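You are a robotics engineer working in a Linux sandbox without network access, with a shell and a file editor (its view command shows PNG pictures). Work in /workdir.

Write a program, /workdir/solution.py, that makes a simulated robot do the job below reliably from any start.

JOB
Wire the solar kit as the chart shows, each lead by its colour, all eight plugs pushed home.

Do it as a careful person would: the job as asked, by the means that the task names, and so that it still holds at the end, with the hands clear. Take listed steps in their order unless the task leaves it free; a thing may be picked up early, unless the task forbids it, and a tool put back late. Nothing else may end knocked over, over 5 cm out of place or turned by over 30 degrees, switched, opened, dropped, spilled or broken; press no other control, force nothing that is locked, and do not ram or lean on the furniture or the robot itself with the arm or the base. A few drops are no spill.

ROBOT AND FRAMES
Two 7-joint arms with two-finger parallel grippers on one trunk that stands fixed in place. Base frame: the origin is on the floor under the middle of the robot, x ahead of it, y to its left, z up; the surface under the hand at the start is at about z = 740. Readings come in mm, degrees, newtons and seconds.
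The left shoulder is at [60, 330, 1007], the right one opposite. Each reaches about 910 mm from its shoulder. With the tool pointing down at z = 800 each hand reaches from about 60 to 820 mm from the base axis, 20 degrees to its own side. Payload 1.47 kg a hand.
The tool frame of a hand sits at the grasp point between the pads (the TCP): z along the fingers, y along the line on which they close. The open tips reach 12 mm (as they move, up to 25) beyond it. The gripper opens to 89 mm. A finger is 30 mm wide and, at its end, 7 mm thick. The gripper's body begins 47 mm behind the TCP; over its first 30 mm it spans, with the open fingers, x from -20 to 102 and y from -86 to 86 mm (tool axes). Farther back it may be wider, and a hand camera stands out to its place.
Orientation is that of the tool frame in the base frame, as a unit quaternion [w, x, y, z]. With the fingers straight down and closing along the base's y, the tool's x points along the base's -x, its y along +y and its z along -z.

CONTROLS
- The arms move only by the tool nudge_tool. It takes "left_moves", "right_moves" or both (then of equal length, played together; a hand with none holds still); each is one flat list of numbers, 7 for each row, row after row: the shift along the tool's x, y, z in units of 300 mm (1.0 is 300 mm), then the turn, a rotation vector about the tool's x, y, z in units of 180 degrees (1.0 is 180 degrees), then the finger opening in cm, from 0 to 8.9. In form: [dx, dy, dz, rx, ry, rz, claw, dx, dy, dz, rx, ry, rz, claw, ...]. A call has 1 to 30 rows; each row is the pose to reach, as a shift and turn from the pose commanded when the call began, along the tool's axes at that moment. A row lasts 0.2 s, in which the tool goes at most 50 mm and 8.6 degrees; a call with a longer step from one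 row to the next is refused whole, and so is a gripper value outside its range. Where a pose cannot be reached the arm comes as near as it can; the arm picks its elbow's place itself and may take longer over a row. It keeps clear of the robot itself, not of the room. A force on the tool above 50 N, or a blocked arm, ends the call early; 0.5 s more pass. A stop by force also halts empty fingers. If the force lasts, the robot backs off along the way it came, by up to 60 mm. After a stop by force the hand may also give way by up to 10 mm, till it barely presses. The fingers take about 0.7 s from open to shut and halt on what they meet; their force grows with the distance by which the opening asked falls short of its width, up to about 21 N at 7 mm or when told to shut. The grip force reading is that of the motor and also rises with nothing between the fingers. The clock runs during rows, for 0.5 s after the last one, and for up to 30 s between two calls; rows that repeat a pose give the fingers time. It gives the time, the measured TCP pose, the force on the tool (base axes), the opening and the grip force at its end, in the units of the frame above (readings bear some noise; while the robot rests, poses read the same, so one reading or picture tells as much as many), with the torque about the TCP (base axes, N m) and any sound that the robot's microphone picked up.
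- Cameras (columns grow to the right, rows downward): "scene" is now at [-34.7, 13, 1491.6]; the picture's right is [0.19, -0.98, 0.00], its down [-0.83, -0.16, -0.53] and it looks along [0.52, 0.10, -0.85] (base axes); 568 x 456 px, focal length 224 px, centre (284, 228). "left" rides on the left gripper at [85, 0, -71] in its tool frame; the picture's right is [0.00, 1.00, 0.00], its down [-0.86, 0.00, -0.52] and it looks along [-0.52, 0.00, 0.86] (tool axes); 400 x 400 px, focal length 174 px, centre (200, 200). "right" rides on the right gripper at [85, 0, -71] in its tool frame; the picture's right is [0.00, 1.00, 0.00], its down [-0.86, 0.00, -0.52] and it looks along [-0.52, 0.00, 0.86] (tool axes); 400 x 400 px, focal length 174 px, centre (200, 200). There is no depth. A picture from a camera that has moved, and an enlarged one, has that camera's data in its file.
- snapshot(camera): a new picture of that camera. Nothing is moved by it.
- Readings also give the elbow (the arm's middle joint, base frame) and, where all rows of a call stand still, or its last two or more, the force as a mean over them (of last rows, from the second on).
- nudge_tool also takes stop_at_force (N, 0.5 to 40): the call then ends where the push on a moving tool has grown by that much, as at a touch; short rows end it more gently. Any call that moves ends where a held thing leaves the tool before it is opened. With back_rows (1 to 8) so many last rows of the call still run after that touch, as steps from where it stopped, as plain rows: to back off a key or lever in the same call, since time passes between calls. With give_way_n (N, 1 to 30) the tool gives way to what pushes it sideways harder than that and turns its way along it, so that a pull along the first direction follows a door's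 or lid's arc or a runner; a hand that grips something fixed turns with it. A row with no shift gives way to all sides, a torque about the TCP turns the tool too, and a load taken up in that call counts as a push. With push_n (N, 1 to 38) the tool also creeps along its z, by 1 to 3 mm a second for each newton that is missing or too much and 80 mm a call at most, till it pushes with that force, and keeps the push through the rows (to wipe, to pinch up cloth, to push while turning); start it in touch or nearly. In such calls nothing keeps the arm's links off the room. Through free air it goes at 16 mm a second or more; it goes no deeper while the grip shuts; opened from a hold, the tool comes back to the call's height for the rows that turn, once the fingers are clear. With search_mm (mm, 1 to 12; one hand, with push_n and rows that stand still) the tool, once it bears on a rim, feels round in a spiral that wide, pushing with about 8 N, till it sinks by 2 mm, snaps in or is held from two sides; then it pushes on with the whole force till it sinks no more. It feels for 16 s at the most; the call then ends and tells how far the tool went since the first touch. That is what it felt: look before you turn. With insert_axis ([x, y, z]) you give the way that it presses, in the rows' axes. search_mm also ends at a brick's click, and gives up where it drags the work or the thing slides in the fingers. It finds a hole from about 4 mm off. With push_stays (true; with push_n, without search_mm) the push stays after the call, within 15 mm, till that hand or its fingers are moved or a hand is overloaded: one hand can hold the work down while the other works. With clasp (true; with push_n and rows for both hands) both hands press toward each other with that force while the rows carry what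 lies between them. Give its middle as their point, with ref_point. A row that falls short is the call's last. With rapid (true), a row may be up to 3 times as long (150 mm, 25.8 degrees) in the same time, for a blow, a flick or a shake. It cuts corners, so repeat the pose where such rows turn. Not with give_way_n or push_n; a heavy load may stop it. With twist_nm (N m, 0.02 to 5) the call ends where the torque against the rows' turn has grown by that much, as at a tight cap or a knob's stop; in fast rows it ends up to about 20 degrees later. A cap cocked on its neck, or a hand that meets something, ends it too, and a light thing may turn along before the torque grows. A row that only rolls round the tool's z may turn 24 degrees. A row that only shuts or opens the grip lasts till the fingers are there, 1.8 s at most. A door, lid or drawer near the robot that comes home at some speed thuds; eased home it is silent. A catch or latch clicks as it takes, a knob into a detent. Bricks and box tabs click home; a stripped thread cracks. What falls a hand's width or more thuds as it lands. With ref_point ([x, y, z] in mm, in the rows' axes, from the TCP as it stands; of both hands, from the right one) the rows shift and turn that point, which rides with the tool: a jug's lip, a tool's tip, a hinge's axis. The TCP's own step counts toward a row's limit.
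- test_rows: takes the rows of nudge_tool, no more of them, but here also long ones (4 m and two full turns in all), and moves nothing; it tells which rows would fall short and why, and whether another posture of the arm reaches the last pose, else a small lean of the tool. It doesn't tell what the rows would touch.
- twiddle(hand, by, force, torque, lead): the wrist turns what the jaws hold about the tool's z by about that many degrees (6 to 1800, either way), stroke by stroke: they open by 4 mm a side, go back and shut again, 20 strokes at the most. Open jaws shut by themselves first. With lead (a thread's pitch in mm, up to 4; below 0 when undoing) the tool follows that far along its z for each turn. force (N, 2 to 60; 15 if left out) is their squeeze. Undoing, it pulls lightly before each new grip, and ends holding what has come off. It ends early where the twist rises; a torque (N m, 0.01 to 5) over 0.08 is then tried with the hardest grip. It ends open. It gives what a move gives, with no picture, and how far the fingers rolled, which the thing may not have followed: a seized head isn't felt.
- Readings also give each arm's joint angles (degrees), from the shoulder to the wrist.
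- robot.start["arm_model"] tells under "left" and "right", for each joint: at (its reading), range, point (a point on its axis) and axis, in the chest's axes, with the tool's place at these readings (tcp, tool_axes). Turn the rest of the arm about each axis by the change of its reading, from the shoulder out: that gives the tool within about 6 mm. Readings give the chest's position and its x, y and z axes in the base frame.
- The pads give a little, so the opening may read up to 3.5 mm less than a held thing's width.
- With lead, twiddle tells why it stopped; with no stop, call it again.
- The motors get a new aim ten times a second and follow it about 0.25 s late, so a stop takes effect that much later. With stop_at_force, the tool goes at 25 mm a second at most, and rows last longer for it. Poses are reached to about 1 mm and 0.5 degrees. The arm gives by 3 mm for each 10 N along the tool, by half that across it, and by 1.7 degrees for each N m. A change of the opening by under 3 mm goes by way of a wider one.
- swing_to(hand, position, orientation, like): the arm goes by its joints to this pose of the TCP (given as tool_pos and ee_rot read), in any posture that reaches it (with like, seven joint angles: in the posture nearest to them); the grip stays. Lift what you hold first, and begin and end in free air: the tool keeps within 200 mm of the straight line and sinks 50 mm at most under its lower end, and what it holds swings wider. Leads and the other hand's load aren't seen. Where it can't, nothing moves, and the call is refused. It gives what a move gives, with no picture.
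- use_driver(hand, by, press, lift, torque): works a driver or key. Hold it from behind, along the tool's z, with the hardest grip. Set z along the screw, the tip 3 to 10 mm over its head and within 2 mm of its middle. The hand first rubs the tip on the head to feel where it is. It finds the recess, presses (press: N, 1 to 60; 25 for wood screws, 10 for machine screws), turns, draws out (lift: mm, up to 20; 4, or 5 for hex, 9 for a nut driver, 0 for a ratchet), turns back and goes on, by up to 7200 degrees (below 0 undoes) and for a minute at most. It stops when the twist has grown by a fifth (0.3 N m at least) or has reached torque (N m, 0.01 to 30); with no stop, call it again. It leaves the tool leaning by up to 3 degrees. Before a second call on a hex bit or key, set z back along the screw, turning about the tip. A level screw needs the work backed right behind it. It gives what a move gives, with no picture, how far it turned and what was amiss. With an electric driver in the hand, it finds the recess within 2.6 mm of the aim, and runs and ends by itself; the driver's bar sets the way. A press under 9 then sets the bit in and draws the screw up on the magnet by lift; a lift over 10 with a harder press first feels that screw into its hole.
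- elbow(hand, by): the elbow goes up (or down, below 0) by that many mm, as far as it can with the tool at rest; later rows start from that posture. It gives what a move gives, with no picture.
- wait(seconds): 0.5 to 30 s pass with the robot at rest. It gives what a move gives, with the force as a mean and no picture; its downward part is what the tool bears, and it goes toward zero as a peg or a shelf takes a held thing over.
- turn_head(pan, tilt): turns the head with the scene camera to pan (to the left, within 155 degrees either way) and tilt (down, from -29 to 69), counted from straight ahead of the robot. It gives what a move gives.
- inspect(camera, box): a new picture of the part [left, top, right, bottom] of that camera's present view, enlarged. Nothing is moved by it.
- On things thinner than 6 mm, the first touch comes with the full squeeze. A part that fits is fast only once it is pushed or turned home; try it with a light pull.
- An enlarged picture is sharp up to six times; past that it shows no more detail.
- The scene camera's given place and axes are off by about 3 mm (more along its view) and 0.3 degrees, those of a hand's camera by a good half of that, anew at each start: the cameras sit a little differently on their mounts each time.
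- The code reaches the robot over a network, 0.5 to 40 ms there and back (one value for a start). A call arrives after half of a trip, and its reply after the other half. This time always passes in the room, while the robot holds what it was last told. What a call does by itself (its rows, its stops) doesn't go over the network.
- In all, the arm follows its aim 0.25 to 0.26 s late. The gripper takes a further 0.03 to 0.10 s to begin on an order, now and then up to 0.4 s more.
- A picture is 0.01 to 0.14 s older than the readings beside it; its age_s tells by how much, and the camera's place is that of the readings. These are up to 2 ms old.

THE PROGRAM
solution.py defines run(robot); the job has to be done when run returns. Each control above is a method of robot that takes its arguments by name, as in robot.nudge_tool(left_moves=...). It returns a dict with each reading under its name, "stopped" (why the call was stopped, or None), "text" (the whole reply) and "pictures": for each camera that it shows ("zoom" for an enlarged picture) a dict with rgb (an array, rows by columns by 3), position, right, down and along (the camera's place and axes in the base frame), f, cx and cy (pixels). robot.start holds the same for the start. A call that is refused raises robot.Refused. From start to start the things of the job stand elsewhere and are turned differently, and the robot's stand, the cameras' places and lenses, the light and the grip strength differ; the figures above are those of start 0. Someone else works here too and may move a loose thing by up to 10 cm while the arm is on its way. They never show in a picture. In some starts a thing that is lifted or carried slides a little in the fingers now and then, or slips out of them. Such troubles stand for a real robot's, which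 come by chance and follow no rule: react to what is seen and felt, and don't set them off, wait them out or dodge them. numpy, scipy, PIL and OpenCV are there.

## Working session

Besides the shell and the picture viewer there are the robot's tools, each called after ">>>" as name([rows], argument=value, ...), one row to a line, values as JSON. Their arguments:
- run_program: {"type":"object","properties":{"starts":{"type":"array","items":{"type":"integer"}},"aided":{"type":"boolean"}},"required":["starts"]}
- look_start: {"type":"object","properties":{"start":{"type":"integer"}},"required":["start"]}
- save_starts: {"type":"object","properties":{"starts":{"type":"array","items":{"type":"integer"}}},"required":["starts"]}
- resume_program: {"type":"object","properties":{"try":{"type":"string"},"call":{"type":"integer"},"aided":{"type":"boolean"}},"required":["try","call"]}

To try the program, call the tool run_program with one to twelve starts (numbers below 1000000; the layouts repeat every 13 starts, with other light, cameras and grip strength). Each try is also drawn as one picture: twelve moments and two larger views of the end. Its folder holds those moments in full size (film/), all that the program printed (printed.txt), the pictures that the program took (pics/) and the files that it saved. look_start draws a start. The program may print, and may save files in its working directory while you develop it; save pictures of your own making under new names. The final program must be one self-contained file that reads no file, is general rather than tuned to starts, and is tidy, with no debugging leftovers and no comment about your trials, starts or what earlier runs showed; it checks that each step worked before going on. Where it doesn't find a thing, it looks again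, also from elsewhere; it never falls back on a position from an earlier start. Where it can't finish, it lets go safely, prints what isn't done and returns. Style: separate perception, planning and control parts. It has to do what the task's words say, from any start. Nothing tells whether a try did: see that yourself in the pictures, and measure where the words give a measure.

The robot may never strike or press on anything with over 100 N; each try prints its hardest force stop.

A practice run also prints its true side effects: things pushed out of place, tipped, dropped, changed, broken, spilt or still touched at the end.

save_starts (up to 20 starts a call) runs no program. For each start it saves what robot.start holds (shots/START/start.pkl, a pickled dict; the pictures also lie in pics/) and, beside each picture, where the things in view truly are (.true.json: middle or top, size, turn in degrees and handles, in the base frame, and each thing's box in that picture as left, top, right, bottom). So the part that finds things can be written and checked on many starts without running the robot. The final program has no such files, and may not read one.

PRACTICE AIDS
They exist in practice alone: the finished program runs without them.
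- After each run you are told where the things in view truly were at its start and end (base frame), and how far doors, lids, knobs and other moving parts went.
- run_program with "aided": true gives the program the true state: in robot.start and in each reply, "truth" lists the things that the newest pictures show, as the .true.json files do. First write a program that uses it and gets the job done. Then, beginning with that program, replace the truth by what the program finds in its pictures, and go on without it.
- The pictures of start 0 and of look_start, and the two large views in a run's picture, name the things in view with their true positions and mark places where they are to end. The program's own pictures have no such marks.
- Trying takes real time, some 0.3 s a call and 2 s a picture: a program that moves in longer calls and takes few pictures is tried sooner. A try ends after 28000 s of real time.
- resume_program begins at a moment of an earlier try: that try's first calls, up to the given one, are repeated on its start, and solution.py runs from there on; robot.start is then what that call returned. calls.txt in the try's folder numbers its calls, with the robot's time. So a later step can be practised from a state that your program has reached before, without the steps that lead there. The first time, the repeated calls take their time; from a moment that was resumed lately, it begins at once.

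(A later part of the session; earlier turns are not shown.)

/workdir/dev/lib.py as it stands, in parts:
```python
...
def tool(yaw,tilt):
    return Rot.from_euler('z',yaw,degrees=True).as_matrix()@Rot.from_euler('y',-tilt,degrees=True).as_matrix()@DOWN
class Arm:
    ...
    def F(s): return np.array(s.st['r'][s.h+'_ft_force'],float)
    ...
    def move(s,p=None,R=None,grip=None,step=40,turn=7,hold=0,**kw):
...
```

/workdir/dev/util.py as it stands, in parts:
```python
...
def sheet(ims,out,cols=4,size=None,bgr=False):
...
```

```bash
cd /workdir; cat runs/006_start0/printed.txt | cut -c1-165 | head -52; cd dev; python3 -c "
from util import *
fs=sorted(glob.glob('../runs/006_start0/pics/*.png'))[3:]
print(fs)
sheet(fs[:12],'../v.png',4)
"
```

```text
left t 1.6 goal [ 330.  450. 1050.] err [ 0.4 -1.   1. ] ang 0.2 F [-0.7 -0.2  0. ] T [0.03, -0.01, -0.03] w 88.7 0.1 stop None J [  55  -66  -44  131  -40  103 -157
right t 8.1 goal [ 423.74 -149.51  868.47] err [ 0.16  0.91 -1.07] ang 0.2 F [-0.3  0.1 -0.7] T [-0.04, -0.02, 0.01] w 29.8 0.0 stop None J [ 35  -7  -3 144 -24  39 
   wait err [ 0.16  0.91 -1.07] rot [0.13 0.18 0.22] F [-0.2  0.3  0.4]
   wait err [ 0.16  0.91 -1.07] rot [0.13 0.18 0.22] F [1.2 0.1 0.1]
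right t 11.8 goal [ 423.74 -149.51  788.47] err [0.36 2.91 0.23] ang 0.1 F [0.1 0.2 0.3] T [-0.01, 0.03, 0.0] w 29.8 0.0 stop None J [ 33   6  -3 146 -34  25 -84]
   wait err [-0.24  2.71 -0.07] rot [0.13 0.18 0.22] F [0.8 0.  0.6]
   wait err [-0.24  2.71 -0.07] rot [0.13 0.18 0.22] F [ 0.1 -0.2  0. ]
right t 15.9 goal [ 423.74 -149.51  768.47] err [-0.54 -0.19  0.23] ang 0.2 F [-0.1  0.7  0.1] T [-0.01, -0.01, 0.01] w 29.8 0.0 stop None J [ 33   9  -4 146 -38  22
   wait err [-0.54  0.11  0.43] rot [0.13 0.18 0.22] F [ 0.2  0.1 -0.2]
   wait err [-0.64  0.11  0.43] rot [0.13 0.18 0.22] F [0.7 0.7 0.4]
right t 20.2 goal [ 423.74 -149.51  768.47] err [-0.54  0.11  0.33] ang 0.3 F [-0.6  0.   0. ] T [0.01, 0.01, 0.01] w 12.0 20.9 stop None J [ 33   9  -4 146 -38  22 
right t 21.7 goal [ 423.74 -149.51  808.47] err [-1.24 -0.59  0.23] ang 0.3 F [-0.5  0.4 -0.3] T [0.03, -0.02, 0.02] w 12.0 21.2 stop None J [ 33   2  -2 146 -31  28
right t 23.2 goal [489.69 -90.   803.3 ] err [-1.19  1.3   0.6 ] ang 0.2 F [-0.5 -0.2 -1. ] T [-0.02, -0.06, -0.01] w 12.0 20.8 stop None J [  27   14    3  135  -26
   wait err [-0.99  0.5   0.6 ] rot [-0.24  0.02  0.08] F [-0.4 -0.7 -0.9]
   wait err [-0.99  0.5   0.6 ] rot [-0.24  0.02  0.08] F [-0.5  0.5  0. ]
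right t 27.4 goal [501.69 -90.   803.3 ] err [-0.19  0.6   0.2 ] ang 0.3 F [ 0.8  0.7 -0.3] T [-0.04, -0.02, -0.01] w 12.0 20.9 stop None J [  26   15    3  133  -26
   wait err [-0.19  0.5   0.1 ] rot [-0.24  0.02  0.08] F [0.  0.1 0.2]
right t 29.1 goal [501.88 -90.5  803.2 ] err [-0.38  0.    0.1 ] ang 0.3 F [-0.1  0.   0.6] T [0.0, 0.0, 0.0] w 12.0 20.6 stop None J [  26   15    3  133  -26   20 
   wait err [-0.38  0.    0.1 ] rot [-0.24  0.02  0.08] F [-0.7  0.2 -0.6]
right t 31.1 goal [502.88 -90.5  803.2 ] err [-1.38  0.    0.1 ] ang 0.3 F [-1.2 -0.1  0.5] T [-0.01, -0.02, 0.0] w 12.0 21.3 stop None J [  26   15    3  133  -26  
right t 32.0 goal [503.88 -90.5  803.2 ] err [-0.58  0.7   0.1 ] ang 0.3 F [-2.   0.3  0.1] T [0.03, 0.02, 0.03] w 12.0 21.1 stop None J [  26   15    3  132  -26   
right t 33.0 goal [504.88 -90.5  803.2 ] err [-0.98  0.5   0.2 ] ang 0.3 F [-1.   1.2 -0.1] T [0.06, 0.04, 0.04] w 12.0 21.0 stop None J [  26   15    3  132  -25   
right t 33.9 goal [505.88 -90.5  803.2 ] err [-0.78  0.6   0.3 ] ang 0.3 F [-4.1  1.   0.4] T [0.01, 0.05, 0.03] w 12.0 21.0 stop None J [  26   16    3  132  -25   
right t 34.8 goal [506.88 -90.5  803.2 ] err [-1.28  0.6   0.2 ] ang 0.4 F [-4.   1.4  1. ] T [0.04, 0.05, 0.06] w 12.0 20.7 stop None J [  26   16    3  132  -25   
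right t 35.8 goal [507.88 -90.5  803.2 ] err [-2.08  0.6   0.3 ] ang 0.4 F [-3.8  1.8 -0.4] T [0.02, 0.08, 0.05] w 12.0 21.3 stop None J [  25   16    3  132  -25   
right t 36.7 goal [508.88 -90.5  803.2 ] err [-1.98  0.6  -0.1 ] ang 0.4 F [-4.9  1.5  1. ] T [0.0, 0.07, 0.05] w 12.0 21.4 stop None J [  25   16    3  132  -25   2
right t 37.6 goal [509.88 -90.5  803.2 ] err [-2.98  0.6  -0.1 ] ang 0.4 F [-4.7  0.6  0.9] T [0.03, 0.09, 0.04] w 12.0 21.4 stop None J [  25   16    3  132  -25   
right t 38.5 goal [510.88 -90.5  803.2 ] err [-3.58  0.5  -0.9 ] ang 0.6 F [-6.1  0.4  1.1] T [-0.01, 0.13, 0.04] w 12.0 21.0 stop None J [  25   16    4  131  -25  
right t 39.5 goal [511.88 -90.5  803.2 ] err [-4.08  0.5  -1.6 ] ang 0.7 F [-8.8  0.7  1.5] T [0.01, 0.12, 0.04] w 12.0 20.9 stop None J [  25   16    4  131  -24   
right t 40.4 goal [512.88 -90.5  803.2 ] err [-4.98  0.5  -1.5 ] ang 0.7 F [-9.1  1.3  1.4] T [0.01, 0.15, 0.06] w 12.0 20.7 stop None J [  25   16    4  131  -24   
right t 41.3 goal [513.88 -90.5  803.2 ] err [-5.48  0.4  -1.9 ] ang 0.8 F [-10.2   1.4   1.5] T [0.02, 0.18, 0.04] w 12.0 21.0 stop None J [  25   16    4  131  -24
right t 42.3 goal [514.88 -90.5  803.2 ] err [-6.38  0.5  -2.  ] ang 0.8 F [-11.7   0.8   1.5] T [0.01, 0.2, 0.02] w 11.5 20.5 stop None J [  25   16    4  131  -24 
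right t 43.2 goal [515.88 -90.5  803.2 ] err [-6.78  0.6  -2.6 ] ang 0.9 F [-12.4   1.6   0.7] T [0.04, 0.2, 0.02] w 11.5 20.9 stop None J [  25   17    4  131  -24 
right t 44.1 goal [516.88 -90.5  803.2 ] err [-7.48  0.7  -2.8 ] ang 1.1 F [-13.7   0.5   1. ] T [0.03, 0.27, 0.04] w 11.5 20.5 stop None J [  25   17    4  131  -24
right t 45.0 goal [517.88 -90.5  803.2 ] err [-8.28  0.7  -3.  ] ang 1.1 F [-13.8   1.3   0.1] T [0.02, 0.27, -0.03] w 11.5 20.9 stop None J [  25   17    4  130  -2
right t 46.0 goal [518.88 -90.5  803.2 ] err [-8.88  0.6  -3.5 ] ang 1.2 F [-15.8  -0.2   1.3] T [0.0, 0.29, 0.0] w 11.9 21.5 stop None J [  25   17    4  130  -24  
right t 46.9 goal [519.88 -90.5  803.2 ] err [-8.58  0.5  -3.8 ] ang 1.2 F [-17.    1.9   1.7] T [-0.02, 0.29, 0.03] w 11.9 20.8 stop None J [  24   17    4  130  -2
right t 47.8 goal [520.88 -90.5  803.2 ] err [-7.98  0.6  -3.5 ] ang 1.2 F [-16.4  -0.3   2.9] T [0.01, 0.3, -0.01] w 11.9 21.5 stop None J [  24   17    4  130  -24
    ['heard: snap']
right t 48.8 goal [521.88 -90.5  803.2 ] err [-8.78  0.6  -3.4 ] ang 1.2 F [-17.1   0.7   2.4] T [-0.01, 0.29, 0.03] w 11.9 20.2 stop None J [  24   17    4  130  -2
right t 49.7 goal [522.88 -90.5  803.2 ] err [-9.58  0.8  -3.4 ] ang 1.3 F [-18.8  -0.4   3.4] T [-0.01, 0.3, -0.03] w 11.9 20.2 stop None J [  24   18    4  130  -2
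right t 50.6 goal [523.88 -90.5  803.2 ] err [-9.88  0.6  -3.7 ] ang 1.4 F [-21.3   0.    4.2] T [-0.02, 0.37, -0.02] w 11.9 21.4 stop None J [  24   18    4  129  -
right t 51.6 goal [522.88 -90.5  803.2 ] err [-8.88  0.6  -3.7 ] ang 1.3 F [-16.9   1.    2.1] T [-0.01, 0.34, -0.04] w 11.9 21.0 stop None J [  24   18    4  130  -
right t 52.6 goal [521.88 -90.5  803.2 ] err [-7.98  0.6  -3.7 ] ang 1.3 F [-15.3   0.7   2.5] T [0.0, 0.39, 0.0] w 11.9 20.9 stop None J [  24   18    4  130  -24  
right t 53.5 goal [520.88 -90.5  803.2 ] err [-6.98  0.6  -3.7 ] ang 1.3 F [-11.2   1.2  -0.1] T [-0.03, 0.37, 0.01] w 11.9 21.0 stop None J [  24   18    4  130  -2
right t 54.4 goal [519.88 -90.5  803.2 ] err [-5.98  0.5  -3.7 ] ang 1.1 F [-10.1   2.2  -1.8] T [0.07, 0.39, 0.05] w 11.9 21.1 stop None J [  24   17    4  130  -24
right t 55.4 goal [518.88 -90.5  803.2 ] err [-4.98  0.6  -3.8 ] ang 1.1 F [-9.   0.2 -1.1] T [0.0, 0.32, 0.04] w 11.9 20.5 stop None J [  24   17    4  130  -24   2
right t 56.3 goal [517.88 -90.5  803.2 ] err [-3.98  0.5  -3.8 ] ang 1.1 F [-5.5  3.2 -3.9] T [0.06, 0.32, 0.07] w 11.9 20.9 stop None J [  24   17    4  130  -24   
right t 57.2 goal [516.88 -90.5  803.2 ] err [-3.08  0.5  -3.7 ] ang 1.0 F [-3.7  2.4 -4.7] T [0.04, 0.3, 0.1] w 11.9 20.7 stop None J [  24   17    4  130  -24   21
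right t 58.1 goal [515.88 -90.5  803.2 ] err [-2.18  0.5  -3.7 ] ang 0.8 F [-1.2  3.3 -3.4] T [0.03, 0.27, 0.08] w 11.9 21.1 stop None J [  24   17    4  130  -24   
right t 59.1 goal [514.88 -90.5  803.2 ] err [-1.18  0.5  -3.7 ] ang 0.8 F [-2.8  2.  -3.9] T [0.08, 0.26, 0.08] w 11.9 20.8 stop None J [  24   17    4  130  -24   
right t 60.0 goal [513.88 -90.5  803.2 ] err [-0.58  0.6  -2.6 ] ang 0.5 F [ 0.8  3.4 -5.7] T [0.07, 0.19, 0.12] w 11.6 21.3 stop None J [  25   17    4  130  -24   
['../runs/006_start0/pics/015_zoom.png', '../runs/006_start0/pics/017_zoom.png', '../runs/006_start0/pics/023_zoom.png', '../runs/006_start0/pics/024_left.png', '../runs/006_start0/pics/030_zoom.png', '../runs/006_start0/pics/031_zoom.png', '../runs/006_start0/pics/058_zoom.png', '../runs/006_start0/pics/059_zoom.png', '../runs/006_start0/pics/060_zoom.png', '../runs/006_start0/pics/079_zoom.png', '../runs/006_start0/pics/080_zoom.png']
```

View /workdir/v.png

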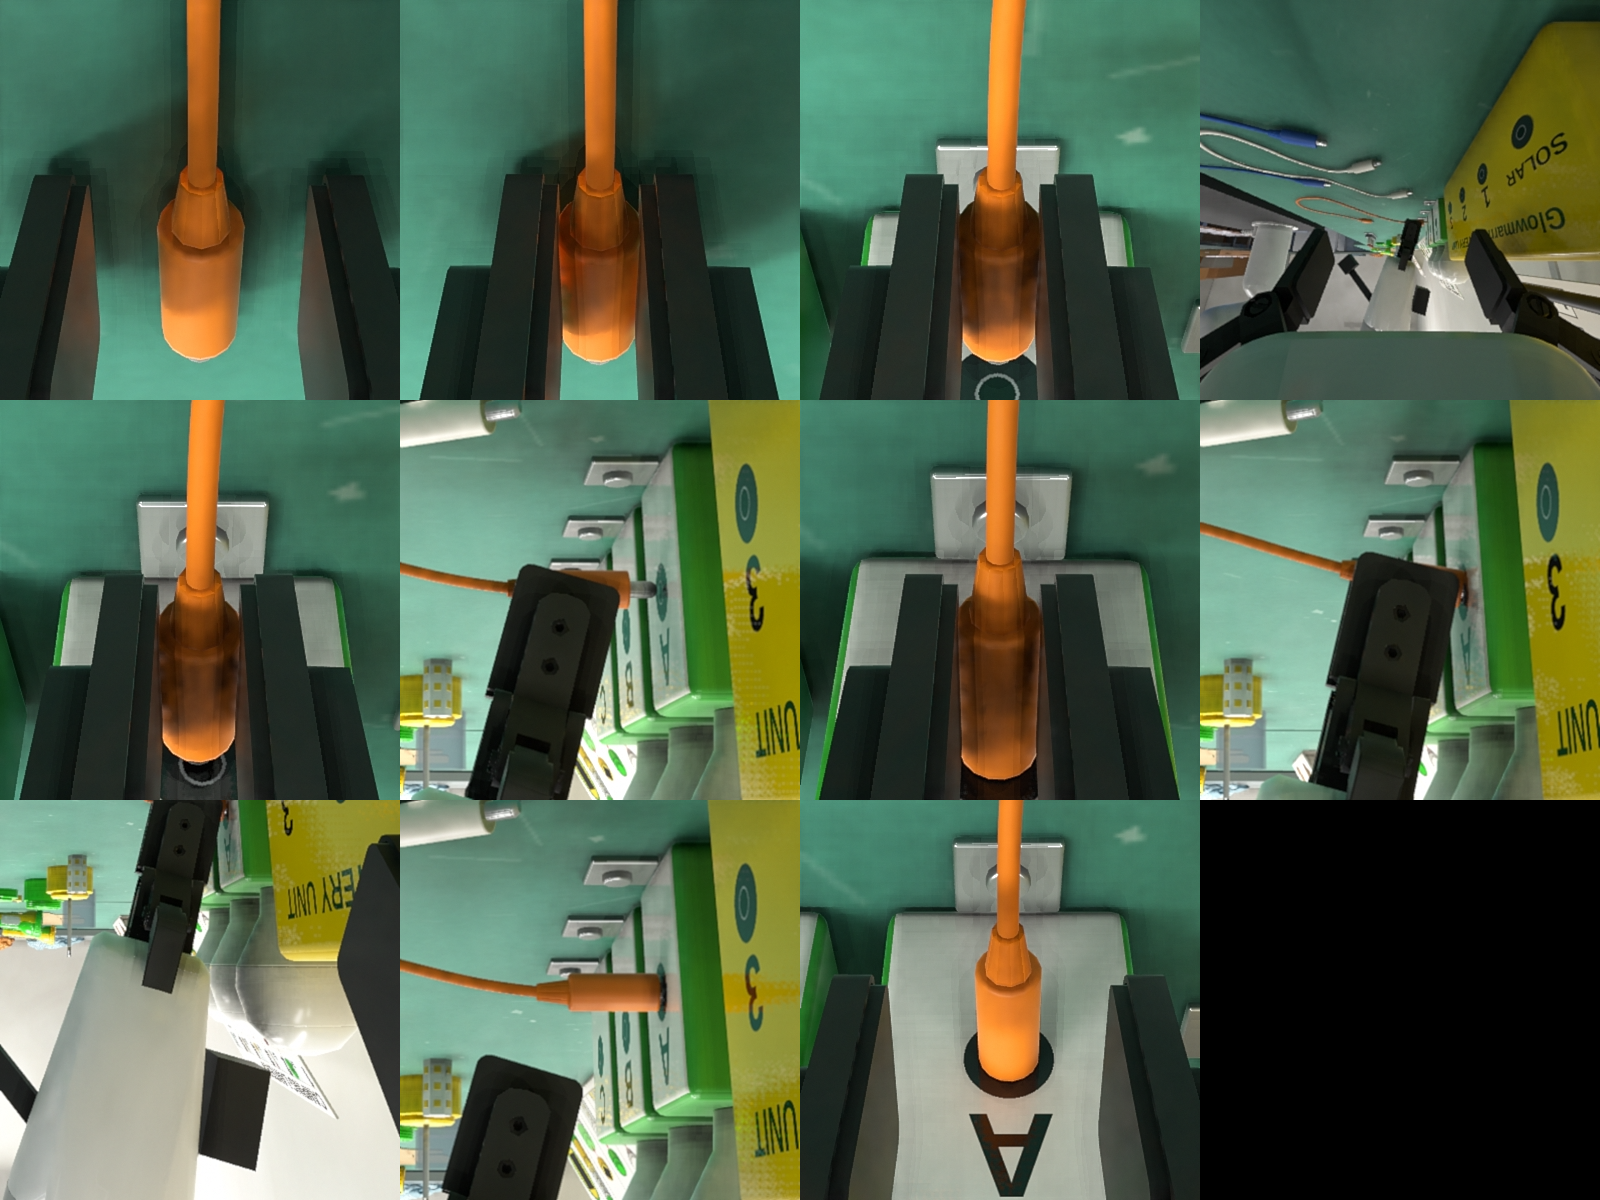

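```bash
cd /workdir; cat dev/lib.py > solution.py; cat >> solution.py <<'E'
def plug(robot,st,A,colour,pick,sock,off):
    r=robot.snapshot(camera='scene')
    P=sorted([t for t in r['truth'] if t['name']==colour+' plug' and t['centre'][2]<765],key=lambda t:t['centre'][1])
    t=P[pick];print('=====',colour,t,sock,off)
    th=16;c,s=np.cos(np.radians(th)),np.sin(np.radians(th))
    yaw=t['yaw']+90;d=np.array([np.cos(np.radians(yaw)),np.sin(np.radians(yaw)),0])
    back=5+15*c+25*s
    C=np.array(t['centre'],float)
    p=C+d*(15.5-back);p[2]=740+25*c+15*s+0.3
    R=tool(yaw,th)
    A.move(p+[0,0,130],R,2.4)
    A.move(p+[0,0,20],R)
    A.move(p,R,step=5)
    robot.inspect(camera=A.h,box=[160,180,240,260])
    A.move(p,R,0.0,hold=1)
    tip=A.R.T@(C+24*d-A.p)
    A.move(p+[0,0,50],R,step=15)
    R=tool(0,th)
    S=np.array([540,sock+off[0],782+off[1]])
    q=S-R@tip
    A.move(q-[25,0,-10],R,step=20)
    A.move(q-[4,0,0],R,step=5,hold=1)
    A.move(A.cp+(S-[2.5,0,0]-(A.p+A.R@tip)),R,hold=1)
    robot.inspect(camera=A.h,box=[160,180,240,260])
    for k in range(18):
        e=S-(A.p+A.R@tip)
        print('      depth %.1f lat %.1f %.1f'%(-e[0],e[1],e[2]))
        r=A.move(A.cp+[1.5,0.7*e[1],0.7*e[2]+(0.3 if A.F[0]<-2 else 0)],R,hold=1)
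        if A.F[0]<-21: break
    e=S-(A.p+A.R@tip)
    print('      depth %.1f lat %.1f %.1f'%(-e[0],e[1],e[2]))
    robot.inspect(camera=A.h,box=[160,180,240,260])
    A.move(A.p,R,step=3,hold=1)
    A.move(grip=2.4,hold=1)
    A.move(A.cp+[-10,0,30])
    robot.inspect(camera=A.h,box=[160,160,240,240])
    A.move(A.cp+[-30,0,100])
    A.move([360,450 if A.h=='left' else -380,1000],tool(0,0))
def run(robot):
    st={'r':robot.start}
    L=Arm(robot,'left',st);A=Arm(robot,'right',st)
    L.move([360,450,1000]);A.move([360,-380,1000])
    plug(robot,st,L,'red',-1,330,(0,0))
    plug(robot,st,L,'red',-1,160,(1.5,0))
    plug(robot,st,L,'white',-1,110,(0,1.5))
    plug(robot,st,A,'white',-1,-160,(0,-1.5))
    plug(robot,st,L,'blue',-1,60,(0,0))
    plug(robot,st,A,'blue',-1,-230,(0,2.5))
    plug(robot,st,A,'orange',-1,10,(2.5,0))
    plug(robot,st,A,'orange',-1,-90,(0,0))
    robot.inspect(camera='scene',box=[190,150,400,310])
E
```

```text
(no output)
```

>>> run_program(starts=[0], aided=true)

```text
start 0: the program ran to its end; ended at 299 s after 289 calls; force stops 0; side effects: none; picture: runs/007_start0/film.png
truly, at the start (base frame, mm): red lead middle [266.0, 344.0, 742.0]; red plug middle [397.0, 364.0, 746.0], turned -103.0 degrees; red plug middle [374.0, 267.0, 746.0], turned -103.0 degrees; white lead middle [345.0, 42.0, 742.0]; white plug middle [427.0, 60.0, 746.0], turned -66.0 degrees; white plug middle [468.0, -31.0, 746.0], turned -66.0 degrees; blue lead middle [247.0, 101.0, 742.0]; blue plug middle [379.0, 110.0, 746.0], turned -109.0 degrees; blue plug middle [347.0, 15.0, 746.0], turned -109.0 degrees; orange lead middle [304.0, -126.0, 742.0]; orange plug middle [433.0, -156.0, 746.0], turned -125.0 degrees; orange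 plug middle [375.0, -238.0, 746.0], turned -125.0 degrees
truly, at the end (base frame, mm): red lead middle [407.0, 249.0, 760.0]; red plug middle [524.0, 330.0, 782.0], turned -90.0 degrees; red plug middle [524.0, 161.0, 782.0], turned -91.0 degrees; white lead middle [433.0, -5.0, 760.0]; white plug middle [523.0, 110.0, 783.0], turned -89.0 degrees; white plug middle [524.0, -160.0, 782.0], turned -90.0 degrees; blue lead middle [425.0, -84.0, 761.0]; blue plug middle [524.0, 60.0, 782.0], turned -89.0 degrees; blue plug middle [523.0, -230.0, 782.0], turned -91.0 degrees; orange lead middle [404.0, -34.0, 759.0]; orange plug middle [524.0, 11.0, 782.0], turned -91.0 degrees; orange plug middle [524.0, -90.0, 782.0], turned -90.0 degrees; lantern cell middle [333.0, -530.0, 769.0], turned -90.0 degrees; lantern cell middle [333.0, -575.0, 769.0], turned -90.0 degrees; lamp tower middle [463.0, -540.0, 760.0], turned -90.0 degrees; lantern cell middle [333.0, -620.0, 769.0], turned -90.0 degrees
85.1 goal [518.73 -93.62 806.97] err [-6.73  2.82 -0.97] ang 1.1 F [-9.9  3.  -0.5] T [0.09, 0.23, 0.11] w 11.9 20.8 stop None J [  13   17   15  130  -29   23 -127]
      depth 7.0 lat 0.0 -0.8
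right t 286.0 goal [520.23 -93.59 806.74] err [-7.83  3.19 -1.34] ang 1.1 F [-13.7   2.7   1.1] T [0.09, 0.25, 0.11] w 11.9 21.4 stop None J [  13   17   15  130  -29   23 -128]
      depth 7.4 lat -0.3 -0.2
right t 287.0 goal [521.73 -93.81 806.93] err [-8.53  3.81 -2.13] ang 1.3 F [-14.    3.   -0.2] T [0.11, 0.33, 0.07] w 11.9 21.2 stop None J [  13   17   15  130  -29   23 -128]
      depth 8.1 lat -0.8 0.6
right t 287.9 goal [523.23 -94.34 807.64] err [-9.73  4.24 -2.94] ang 1.3 F [-15.4   4.9  -1. ] T [0.09, 0.32, 0.02] w 11.9 21.6 stop None J [  13   17   15  130  -29   23 -128]
      depth 8.4 lat -0.7 0.7
right t 288.8 goal [524.73 -94.85 808.42] err [-10.33   4.45  -3.92] ang 1.6 F [-16.1   5.7  -1.1] T [0.1, 0.35, 0.08] w 11.9 20.8 stop None J [  13   17   15  129  -29   23 -128]
      depth 9.2 lat -0.5 1.0
right t 289.8 goal [526.23 -95.19 809.44] err [-10.93   4.79  -4.84] ang 1.7 F [-16.3   4.5  -2. ] T [0.17, 0.34, 0.05] w 11.9 21.4 stop None J [  13   18   16  129  -28   23 -129]
      depth 10.0 lat -0.5 1.0
right t 290.7 goal [527.73 -95.53 810.44] err [-11.33   5.33  -5.44] ang 1.8 F [-16.8   4.9  -3.7] T [0.13, 0.39, 0.09] w 11.9 20.9 stop None J [  12   18   16  129  -28   24 -129]
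      depth 11.1 lat -0.7 0.7
right t 291.6 goal [529.23 -96.01 811.2 ] err [-12.13   5.61  -6.1 ] ang 1.9 F [-17.1   6.9  -3.2] T [0.14, 0.36, 0.11] w 11.9 20.5 stop None J [  12   18   16  129  -28   24 -129]
      depth 11.8 lat -0.6 0.6
right t 293.4 goal [517.1 -90.4 805.1] err [-0.7  0.5 -0.7] ang 0.4 F [-2.3  1.4 -2.1] T [0.0, 0.08, 0.02] w 11.9 21.3 stop None J [  14   17   14  129  -31   22 -126]
right t 294.5 goal [517.1 -90.4 805.1] err [-0.4 -1.3 -0.5] ang 0.4 F [-2.7 -1.4 -0.3] T [-0.1, 0.05, 0.03] w 23.5 0.1 stop None J [  14   17   14  130  -31   22 -126]
right t 295.4 goal [507.1 -90.4 835.1] err [-0.9  0.   1.6] ang 0.2 F [-0.7  0.  -0.1] T [-0.02, 0.03, 0.01] w 23.5 0.1 stop None J [  12   12   17  131  -26   26 -129]
right t 296.5 goal [477.1 -90.4 935.1] err [-0.7 -1.8 -0.2] ang 0.3 F [-0.4 -0.9 -0.8] T [0.02, -0.02, 0.0] w 23.5 0.0 stop None J [  12   -5   21  132  -11   39 -140]
right t 298.7 goal [ 360. -380. 1000.] err [-0.7 -0.1 -1.6] ang 0.4 F [ 0.2  0.2 -0.4] T [0.02, 0.03, 0.03] w 23.5 0.1 stop None J [  19  -38  -23  142  -14   74 -175]
```

```bash
cd /workdir; python3 - <<'E'
import re
L=open('runs/007_start0/printed.txt').read().split('\n')
out=''
for i,l in enumerate(L):
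    if l.startswith('====='): out+='\n'+l[:20]+l[-16:]+'\n'
    elif 'depth' in l:
        m=re.search(r'F \[(.*?)\]',L[i-1] if 'goal' in L[i-1] else L[i-2])
        f=[float(x) for x in m.group(1).split()]
        a=l.split(); out+=' | %s(%s,%s) %.0f,%.0f,%.0f'%(a[1],a[3],a[4],*f)
    elif l.startswith("    ["): out+=' <<'+l.strip()[:150]+'>>'
print(out)
E
cd dev; python3 -c "
from util import *
fs=sorted(glob.glob('../runs/007_start0/pics/*zoom.png'))
sheet(fs[:32],'../v.png',8,240)
sheet(fs[32:],'../v1.png',1,912)
"
```

```text
===== red {'name': '2.0]} 330 (0, 0)
 | -2.9(0.2,-0.0) -0,1,0 | -1.8(-0.0,-0.2) -2,-0,0 | -0.1(-0.5,0.4) -2,0,0 | 0.7(-0.3,0.4) -4,1,-1 | 1.8(-0.3,0.3) -5,1,0 | 2.2(-0.3,0.1) -7,1,-1 | 2.1(-0.2,-0.5) -8,1,-1 | 3.1(0.3,-0.1) -9,3,1 | 5.1(0.2,0.1) -9,2,-1 <<['heard: snap']>> | 7.5(-0.2,0.1) -9,0,-2 | 7.7(-0.1,0.0) -9,2,-2 | 7.7(-0.2,-0.0) -12,2,-0 | 8.3(-0.1,0.6) -15,2,-1 | 8.8(-0.1,0.6) -15,2,-2 | 10.4(-0.2,0.0) -14,2,-2 | 11.3(-0.1,0.6) -16,3,-2 | 11.5(-0.1,0.6) -19,3,-1 | 11.6(-0.1,0.6) -21,4,-3 | 11.6(0.0,0.6) -24,6,-1
===== red {'name': '0]} 160 (1.5, 0)
 | -2.6(0.4,-0.6) 0,0,-0 | -1.7(0.7,-0.5) -1,0,1 | -1.0(0.3,-0.2) -1,-2,-1 | 0.5(0.5,0.2) -2,-2,2 | 1.0(0.5,0.1) -4,-2,1 | 1.5(0.6,0.3) -4,-2,-0 | 2.0(0.6,0.3) -6,-3,1 | 2.8(0.6,0.4) -8,-1,0 | 3.5(0.5,0.5) -10,-2,0 | 3.6(0.6,0.5) -10,-4,-1 | 3.9(0.0,-0.2) -11,-3,-2 <<['heard: snap']>> | 7.4(0.4,-1.1) -9,-3,-1 | 7.5(0.4,-1.0) -12,-3,0 | 7.9(0.8,-0.3) -13,-2,1 | 9.0(0.8,0.3) -16,-2,-0 | 9.2(0.8,0.2) -15,-5,-2 | 11.0(0.7,-0.1) -16,-6,-1 | 11.2(0.7,-0.2) -16,-6,-2 | 11.2(0.7,-0.2) -21,-6,-0
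===== white {'name':0]} 110 (0, 1.5)
 | -2.3(0.3,0.2) -0,0,0 | -1.0(-0.0,0.2) -2,0,-0 | 0.2(-0.1,0.4) -3,-1,0 | 0.5(-0.1,0.3) -3,-0,0 | 1.6(0.2,-0.5) -5,1,-1 | 2.1(0.4,-0.7) -6,1,1 | 2.3(0.3,-0.7) -8,0,0 | 3.3(0.2,0.9) -8,1,0 | 3.7(0.3,0.8) -10,0,-1 <<['heard: snap']>> | 6.7(0.6,-0.6) -10,0,-0 | 7.3(0.2,-0.6) -10,-0,-1 | 7.8(0.0,-0.4) -11,-0,0 | 8.3(-0.5,0.5) -14,1,-1 | 9.6(-0.2,0.7) -12,-1,-4 | 10.6(-0.2,0.6) -14,2,-2 | 12.0(-0.5,-0.1) -15,4,-1 | 12.0(-0.5,0.1) -19,6,2 | 12.0(-0.5,0.1) -21,4,-0 | 11.9(-0.4,0.2) -23,6,1
===== white {'name':} -160 (0, -1.5)
 | -2.6(0.4,-0.4) 0,1,-0 | -1.2(-0.2,-0.2) -0,-0,0 | -0.9(-0.4,0.9) -3,1,0 | 0.1(-0.9,0.3) -3,2,0 | 0.5(-0.9,0.3) -4,2,-1 | 1.4(-0.8,0.3) -5,3,-0 | 2.1(-0.6,0.3) -5,3,-1 | 2.5(-0.6,0.3) -8,4,-2 | 2.9(-0.5,0.2) -8,4,-1 | 5.3(-0.6,-0.0) -8,4,-1 <<['heard: snap']>> | 6.3(-0.8,-0.0) -9,5,-1 | 7.6(-0.7,-0.9) -8,4,-2 | 7.7(-0.6,-0.9) -10,5,-1 | 7.9(-0.9,-0.3) -14,4,1 | 9.1(-0.8,-0.3) -15,6,1 | 10.1(-0.8,-0.5) -15,7,0 | 10.2(-0.9,-0.5) -17,7,1 | 11.3(-0.9,-0.5) -17,9,0 | 11.3(-0.9,-0.5) -20,9,2
===== blue {'name': 52.0]} 60 (0, 0)
 | -3.2(-0.7,-0.5) 0,-0,0 | -1.7(-0.0,0.2) 1,-1,0 | -0.8(-0.4,0.1) -1,1,0 | 0.3(0.1,0.5) -3,2,1 | 0.7(0.1,0.5) -3,1,-0 | 1.9(-0.0,0.6) -5,2,1 | 2.3(-0.1,0.7) -6,1,-1 | 2.2(0.0,-0.2) -6,2,-0 | 3.2(0.4,-0.1) -8,1,-0 | 3.7(0.5,-0.6) -10,2,0 | 6.2(0.5,-1.1) -7,-1,-1 <<['heard: snap']>> | 7.6(0.4,-0.7) -9,1,1 | 8.1(-0.0,0.1) -10,-0,0 | 8.2(-0.1,0.7) -12,1,-1 | 9.4(0.0,0.8) -14,1,-1 | 9.8(-0.0,0.6) -15,1,-2 | 10.4(-0.2,0.2) -15,1,-2 | 11.4(-0.4,0.1) -16,3,-3 | 11.4(-0.3,0.1) -18,4,-1
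===== blue {'name': ]} -230 (0, 2.5)
 | -3.2(-0.3,-0.4) 0,-0,0 | -2.3(-0.4,-0.5) 0,0,-0 | -0.5(0.0,0.6) -0,-1,-1 | -0.1(0.1,0.8) -3,1,-1 | -0.2(0.3,1.0) -5,1,-1 | 1.2(0.1,0.6) -5,2,-2 | 2.2(-0.0,-0.4) -5,1,-2 | 2.8(0.0,-0.7) -8,0,-2 | 3.3(0.1,-0.7) -9,0,-0 | 4.0(-0.1,0.2) -13,0,2 | 6.0(-0.3,0.3) -10,1,-0 <<['heard: snap']>> | 6.5(0.1,0.3) -10,1,-2 | 7.6(-0.1,0.4) -11,0,-1 | 7.8(-0.0,0.2) -13,2,-2 | 7.9(0.0,0.2) -15,0,-1 | 9.0(0.1,0.2) -16,1,-0 | 10.9(-0.1,0.6) -16,2,-0 | 11.2(-0.2,0.7) -16,1,-2 | 11.2(-0.1,0.8) -20,1,-2
===== orange {'name'.0]} 10 (2.5, 0)
 | -2.7(-0.1,0.2) -0,0,-1 | -1.4(-0.4,0.4) -2,-1,-0 | -0.1(1.3,0.2) -2,-2,-1 | 1.0(1.4,0.3) -4,-5,0 | 2.4(1.2,0.9) -5,-5,1 | 2.6(1.1,0.9) -7,-6,-0 | 2.8(1.3,1.0) -10,-5,-0 | 3.5(0.7,1.0) -9,-8,0 | 3.9(0.7,0.4) -12,-8,-1 | 6.4(1.0,-0.7) -10,-8,-1 <<['heard: snap']>> | 7.5(0.9,-0.6) -10,-9,-0 | 7.6(0.9,-0.5) -13,-10,0 | 8.4(1.1,0.5) -14,-11,0 | 10.6(1.5,0.8) -16,-13,2 | 10.6(1.5,0.9) -16,-14,1 | 10.8(1.5,1.0) -19,-16,2 | 10.8(1.5,1.0) -21,-16,1
===== orange {'name'2.0]} -90 (0, 0)
 | -2.2(-1.0,0.1) -0,2,-0 | -1.0(-1.0,0.0) -2,3,-0 | -0.3(-1.0,0.2) -4,2,1 | 0.3(-0.5,0.1) -4,4,-1 | 0.6(-0.6,0.2) -6,4,0 | 1.6(-0.1,0.1) -5,5,-1 | 2.3(-0.1,-0.1) -8,4,0 | 2.4(-0.0,0.0) -8,4,0 | 2.8(-0.1,0.1) -9,5,1 | 3.3(-0.1,0.1) -11,3,0 <<['heard: snap']>> | 7.0(0.0,-0.7) -8,3,-2 | 7.0(0.0,-0.8) -10,3,-0 | 7.4(-0.3,-0.2) -14,3,1 | 8.1(-0.8,0.6) -14,3,-0 | 8.4(-0.7,0.7) -15,5,-1 | 9.2(-0.5,1.0) -16,6,-1 | 10.0(-0.5,1.0) -16,4,-2 | 11.1(-0.7,0.7) -17,5,-4 | 11.8(-0.6,0.6) -17,7,-3
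```

View /workdir/v.png

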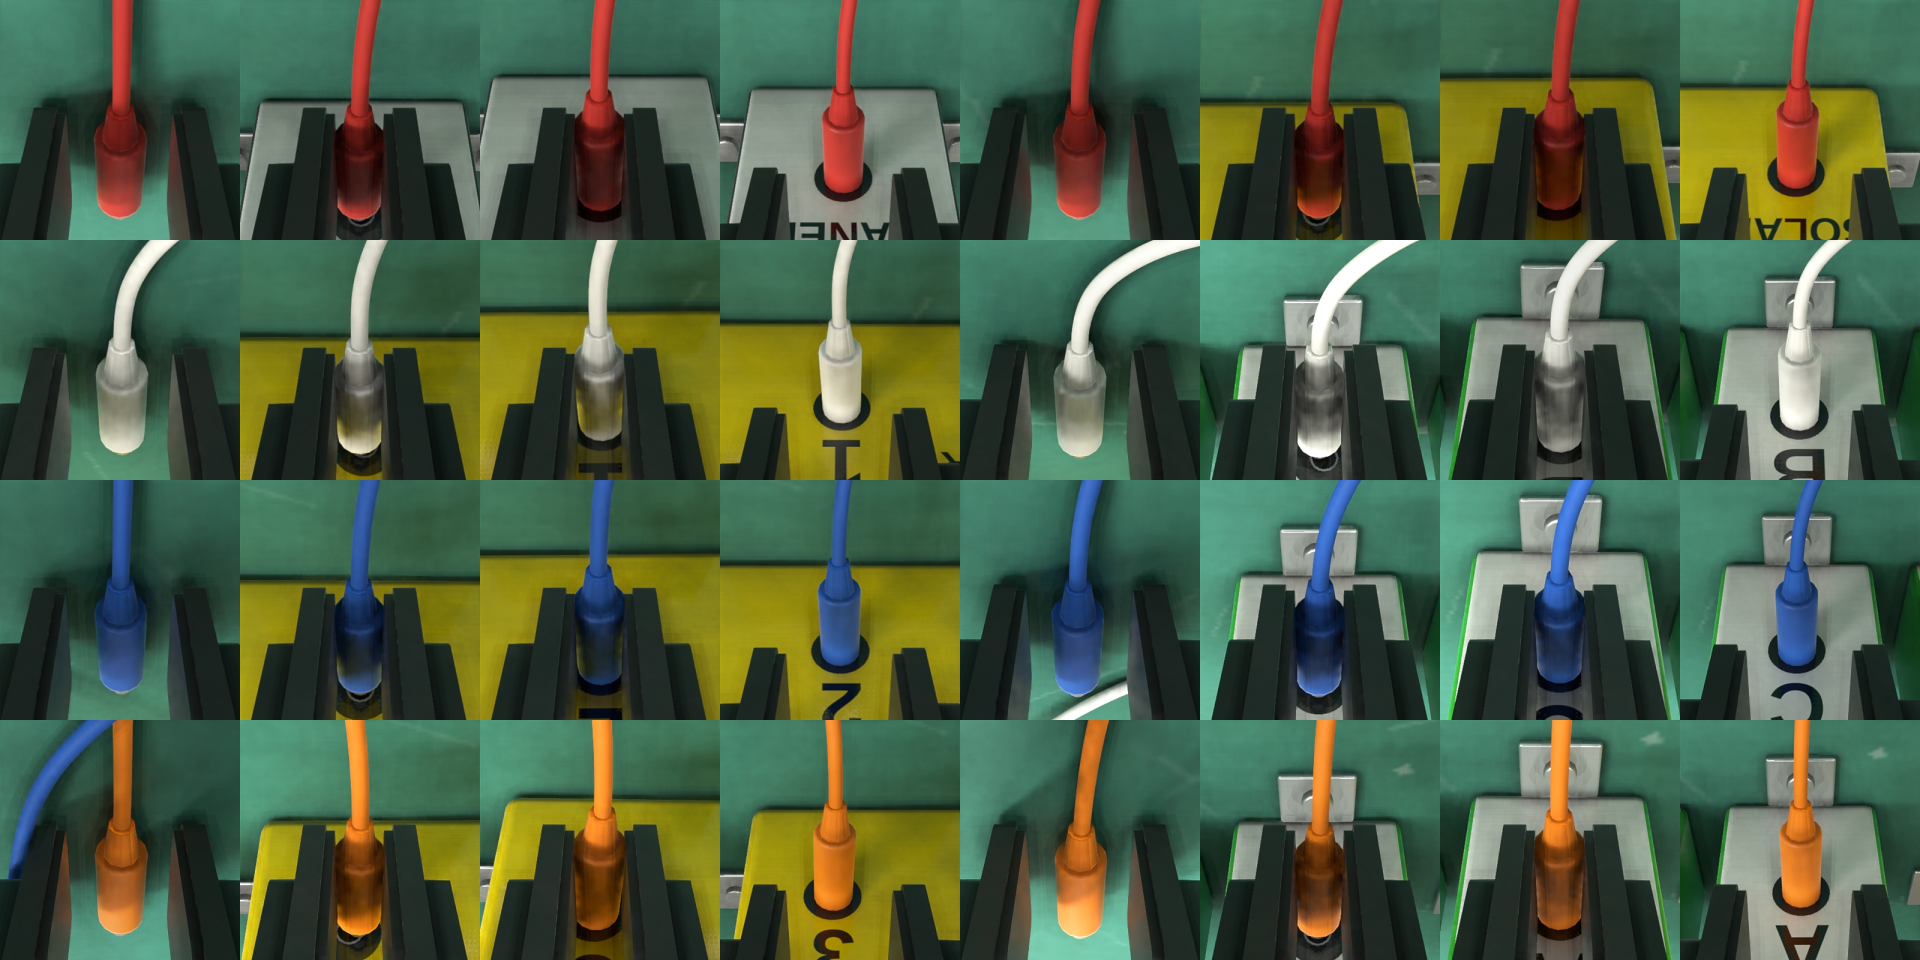

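View /workdir/v1.png

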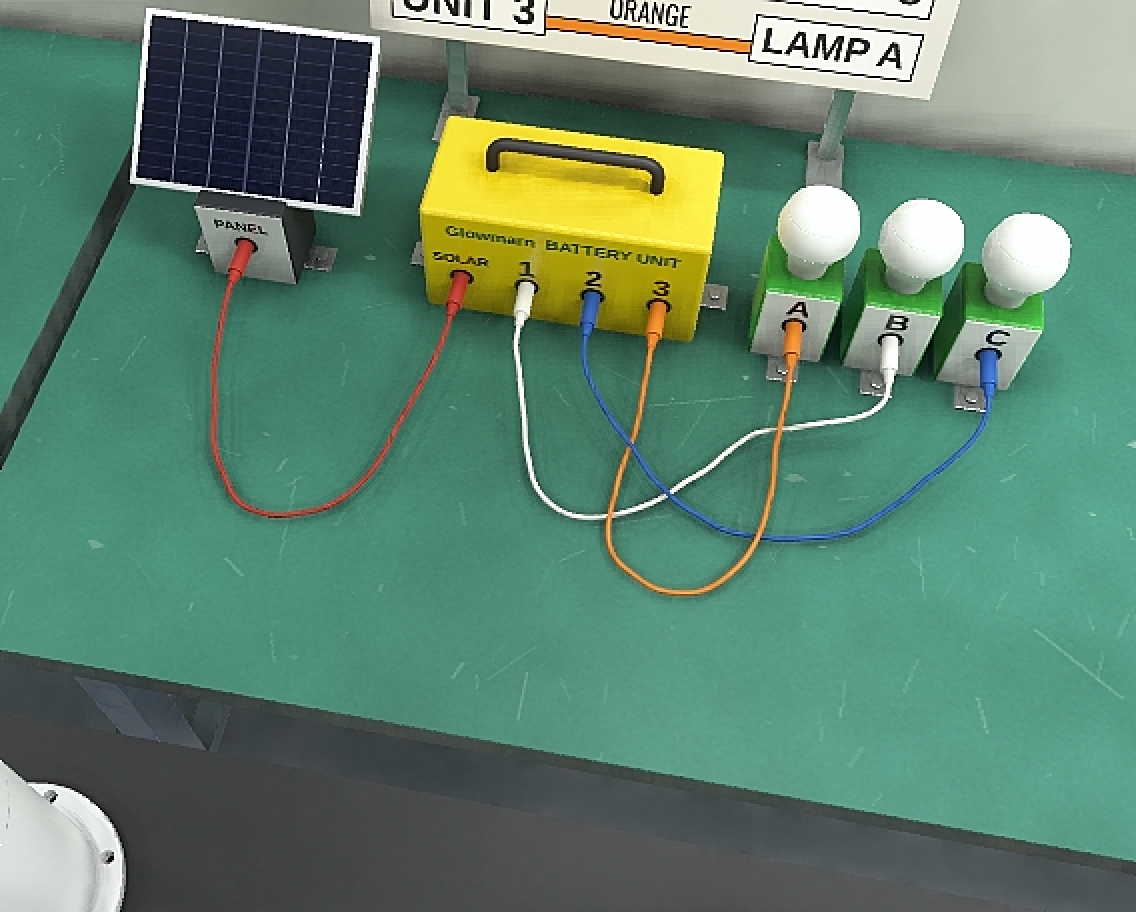

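```bash
cd /workdir; cat dev/lib.py > solution.py; cat >> solution.py <<'E'
def proj(c,p):
    q=np.asarray(p,float)-c['position']; z=q@c['along']
    return np.stack([c['cx']+c['f']*(q@c['right'])/z,c['cy']+c['f']*(q@c['down'])/z],-1)
def onz(c,u,v,z):
    d=c['along']+(u-c['cx'])/c['f']*c['right']+(v-c['cy'])/c['f']*c['down']; return c['position']+d*(z-c['position'][2])/d[2]
def zoom(robot,c,pts):
    uv=proj(c,np.array(pts));lo=uv.min(0);hi=uv.max(0)
    return robot.inspect(camera='scene',box=[int(lo[0]),int(lo[1]),int(hi[0])+1,int(hi[1])+1])
def run(robot):
    st={'r':robot.start}
    print(robot.start['left_joint angles'],robot.start['right_joint angles'])
    like=[55,-60,-45,133,-40,98,-155]
    for h,y in (('left',430),('right',-400)):
        r=robot.swing_to(hand=h,position=[330,y,1020],orientation=[0,0,1,0],like=like);st['r']=r
        print(r['clock'],r[h+'_joint angles'],r[h+'_elbow'])
    L=Arm(robot,'left',st);A=Arm(robot,'right',st)
    robot.turn_head(pan=7,tilt=50)
    r=robot.snapshot(camera='scene');c=r['pictures']['scene']
    im=c['rgb'].astype(float);m=((im[...,0]>1.0*im[...,1]*0.9)&(im[...,1]>0.75*im[...,0])&(im[...,2]<0.45*im[...,1])&(im[...,1]>70)).astype(np.uint8)
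    m[330:]=0
    n,lab,s,cen=cv2.connectedComponentsWithStats(m);k=1+np.argmax(s[1:,4])
    U=onz(c,*cen[k],810)+[-25,0,0];print('unit',U);x,y=U[:2]
    zoom(robot,c,[[x+170,y+170,1170],[x+170,y-330,1170],[x+170,y+170,850],[x+170,y-330,850]])
    zoom(robot,c,[[x,y+300,740],[x,y+300,850],[x,y-110,740],[x,y-110,850]])
    zoom(robot,c,[[x,y+40,740],[x,y+40,850],[x,y-370,740],[x,y-370,850]])
    r=zoom(robot,c,[[x,y+430,740],[x-400,y+430,740],[x,y-460,740],[x-400,y-460,740]])
    import json;json.dump(r['truth'],open('truth.json','w'))
    th=16;co,s=np.cos(np.radians(th)),np.sin(np.radians(th))
    soc={'red':(245,75),'white':(25,-245),'blue':(-25,-315),'orange':(-75,-175)}
    for col in soc:
        P=sorted([t for t in r['truth'] if t['name']==col+' plug'],key=lambda t:-t['centre'][1])
        for t,dy in zip(P,soc[col]):
            yaw=t['yaw']+90;d=np.array([np.cos(np.radians(yaw)),np.sin(np.radians(yaw)),0])
            p=np.array(t['centre'])-11*d+[0,0,22];R=tool(yaw,th)
            for a in (L,A):
                rows=[]
                for q,Q in ((p+[0,0,80],R),(p,R),(p+[0,0,70],R),([x-70,y+dy,835],tool(0,th)),([x-25,y+dy,804],tool(0,th))):
                    rows+=list(a.R.T@(np.array(q)-a.p)/300)+list(Rot.from_matrix(a.R.T@Q).as_rotvec(degrees=True)/180)+[2.4]
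                o=robot.test_rows(**{a.h+'_moves':[float(v) for v in rows]})
                print(col,t['centre'],yaw,'sock %.0f %.0f'%(x,y+dy),a.h,repr(o['text']),[k for k in o if k not in ('text','stopped','pictures','truth')])
E
```

```text
(no output)
```

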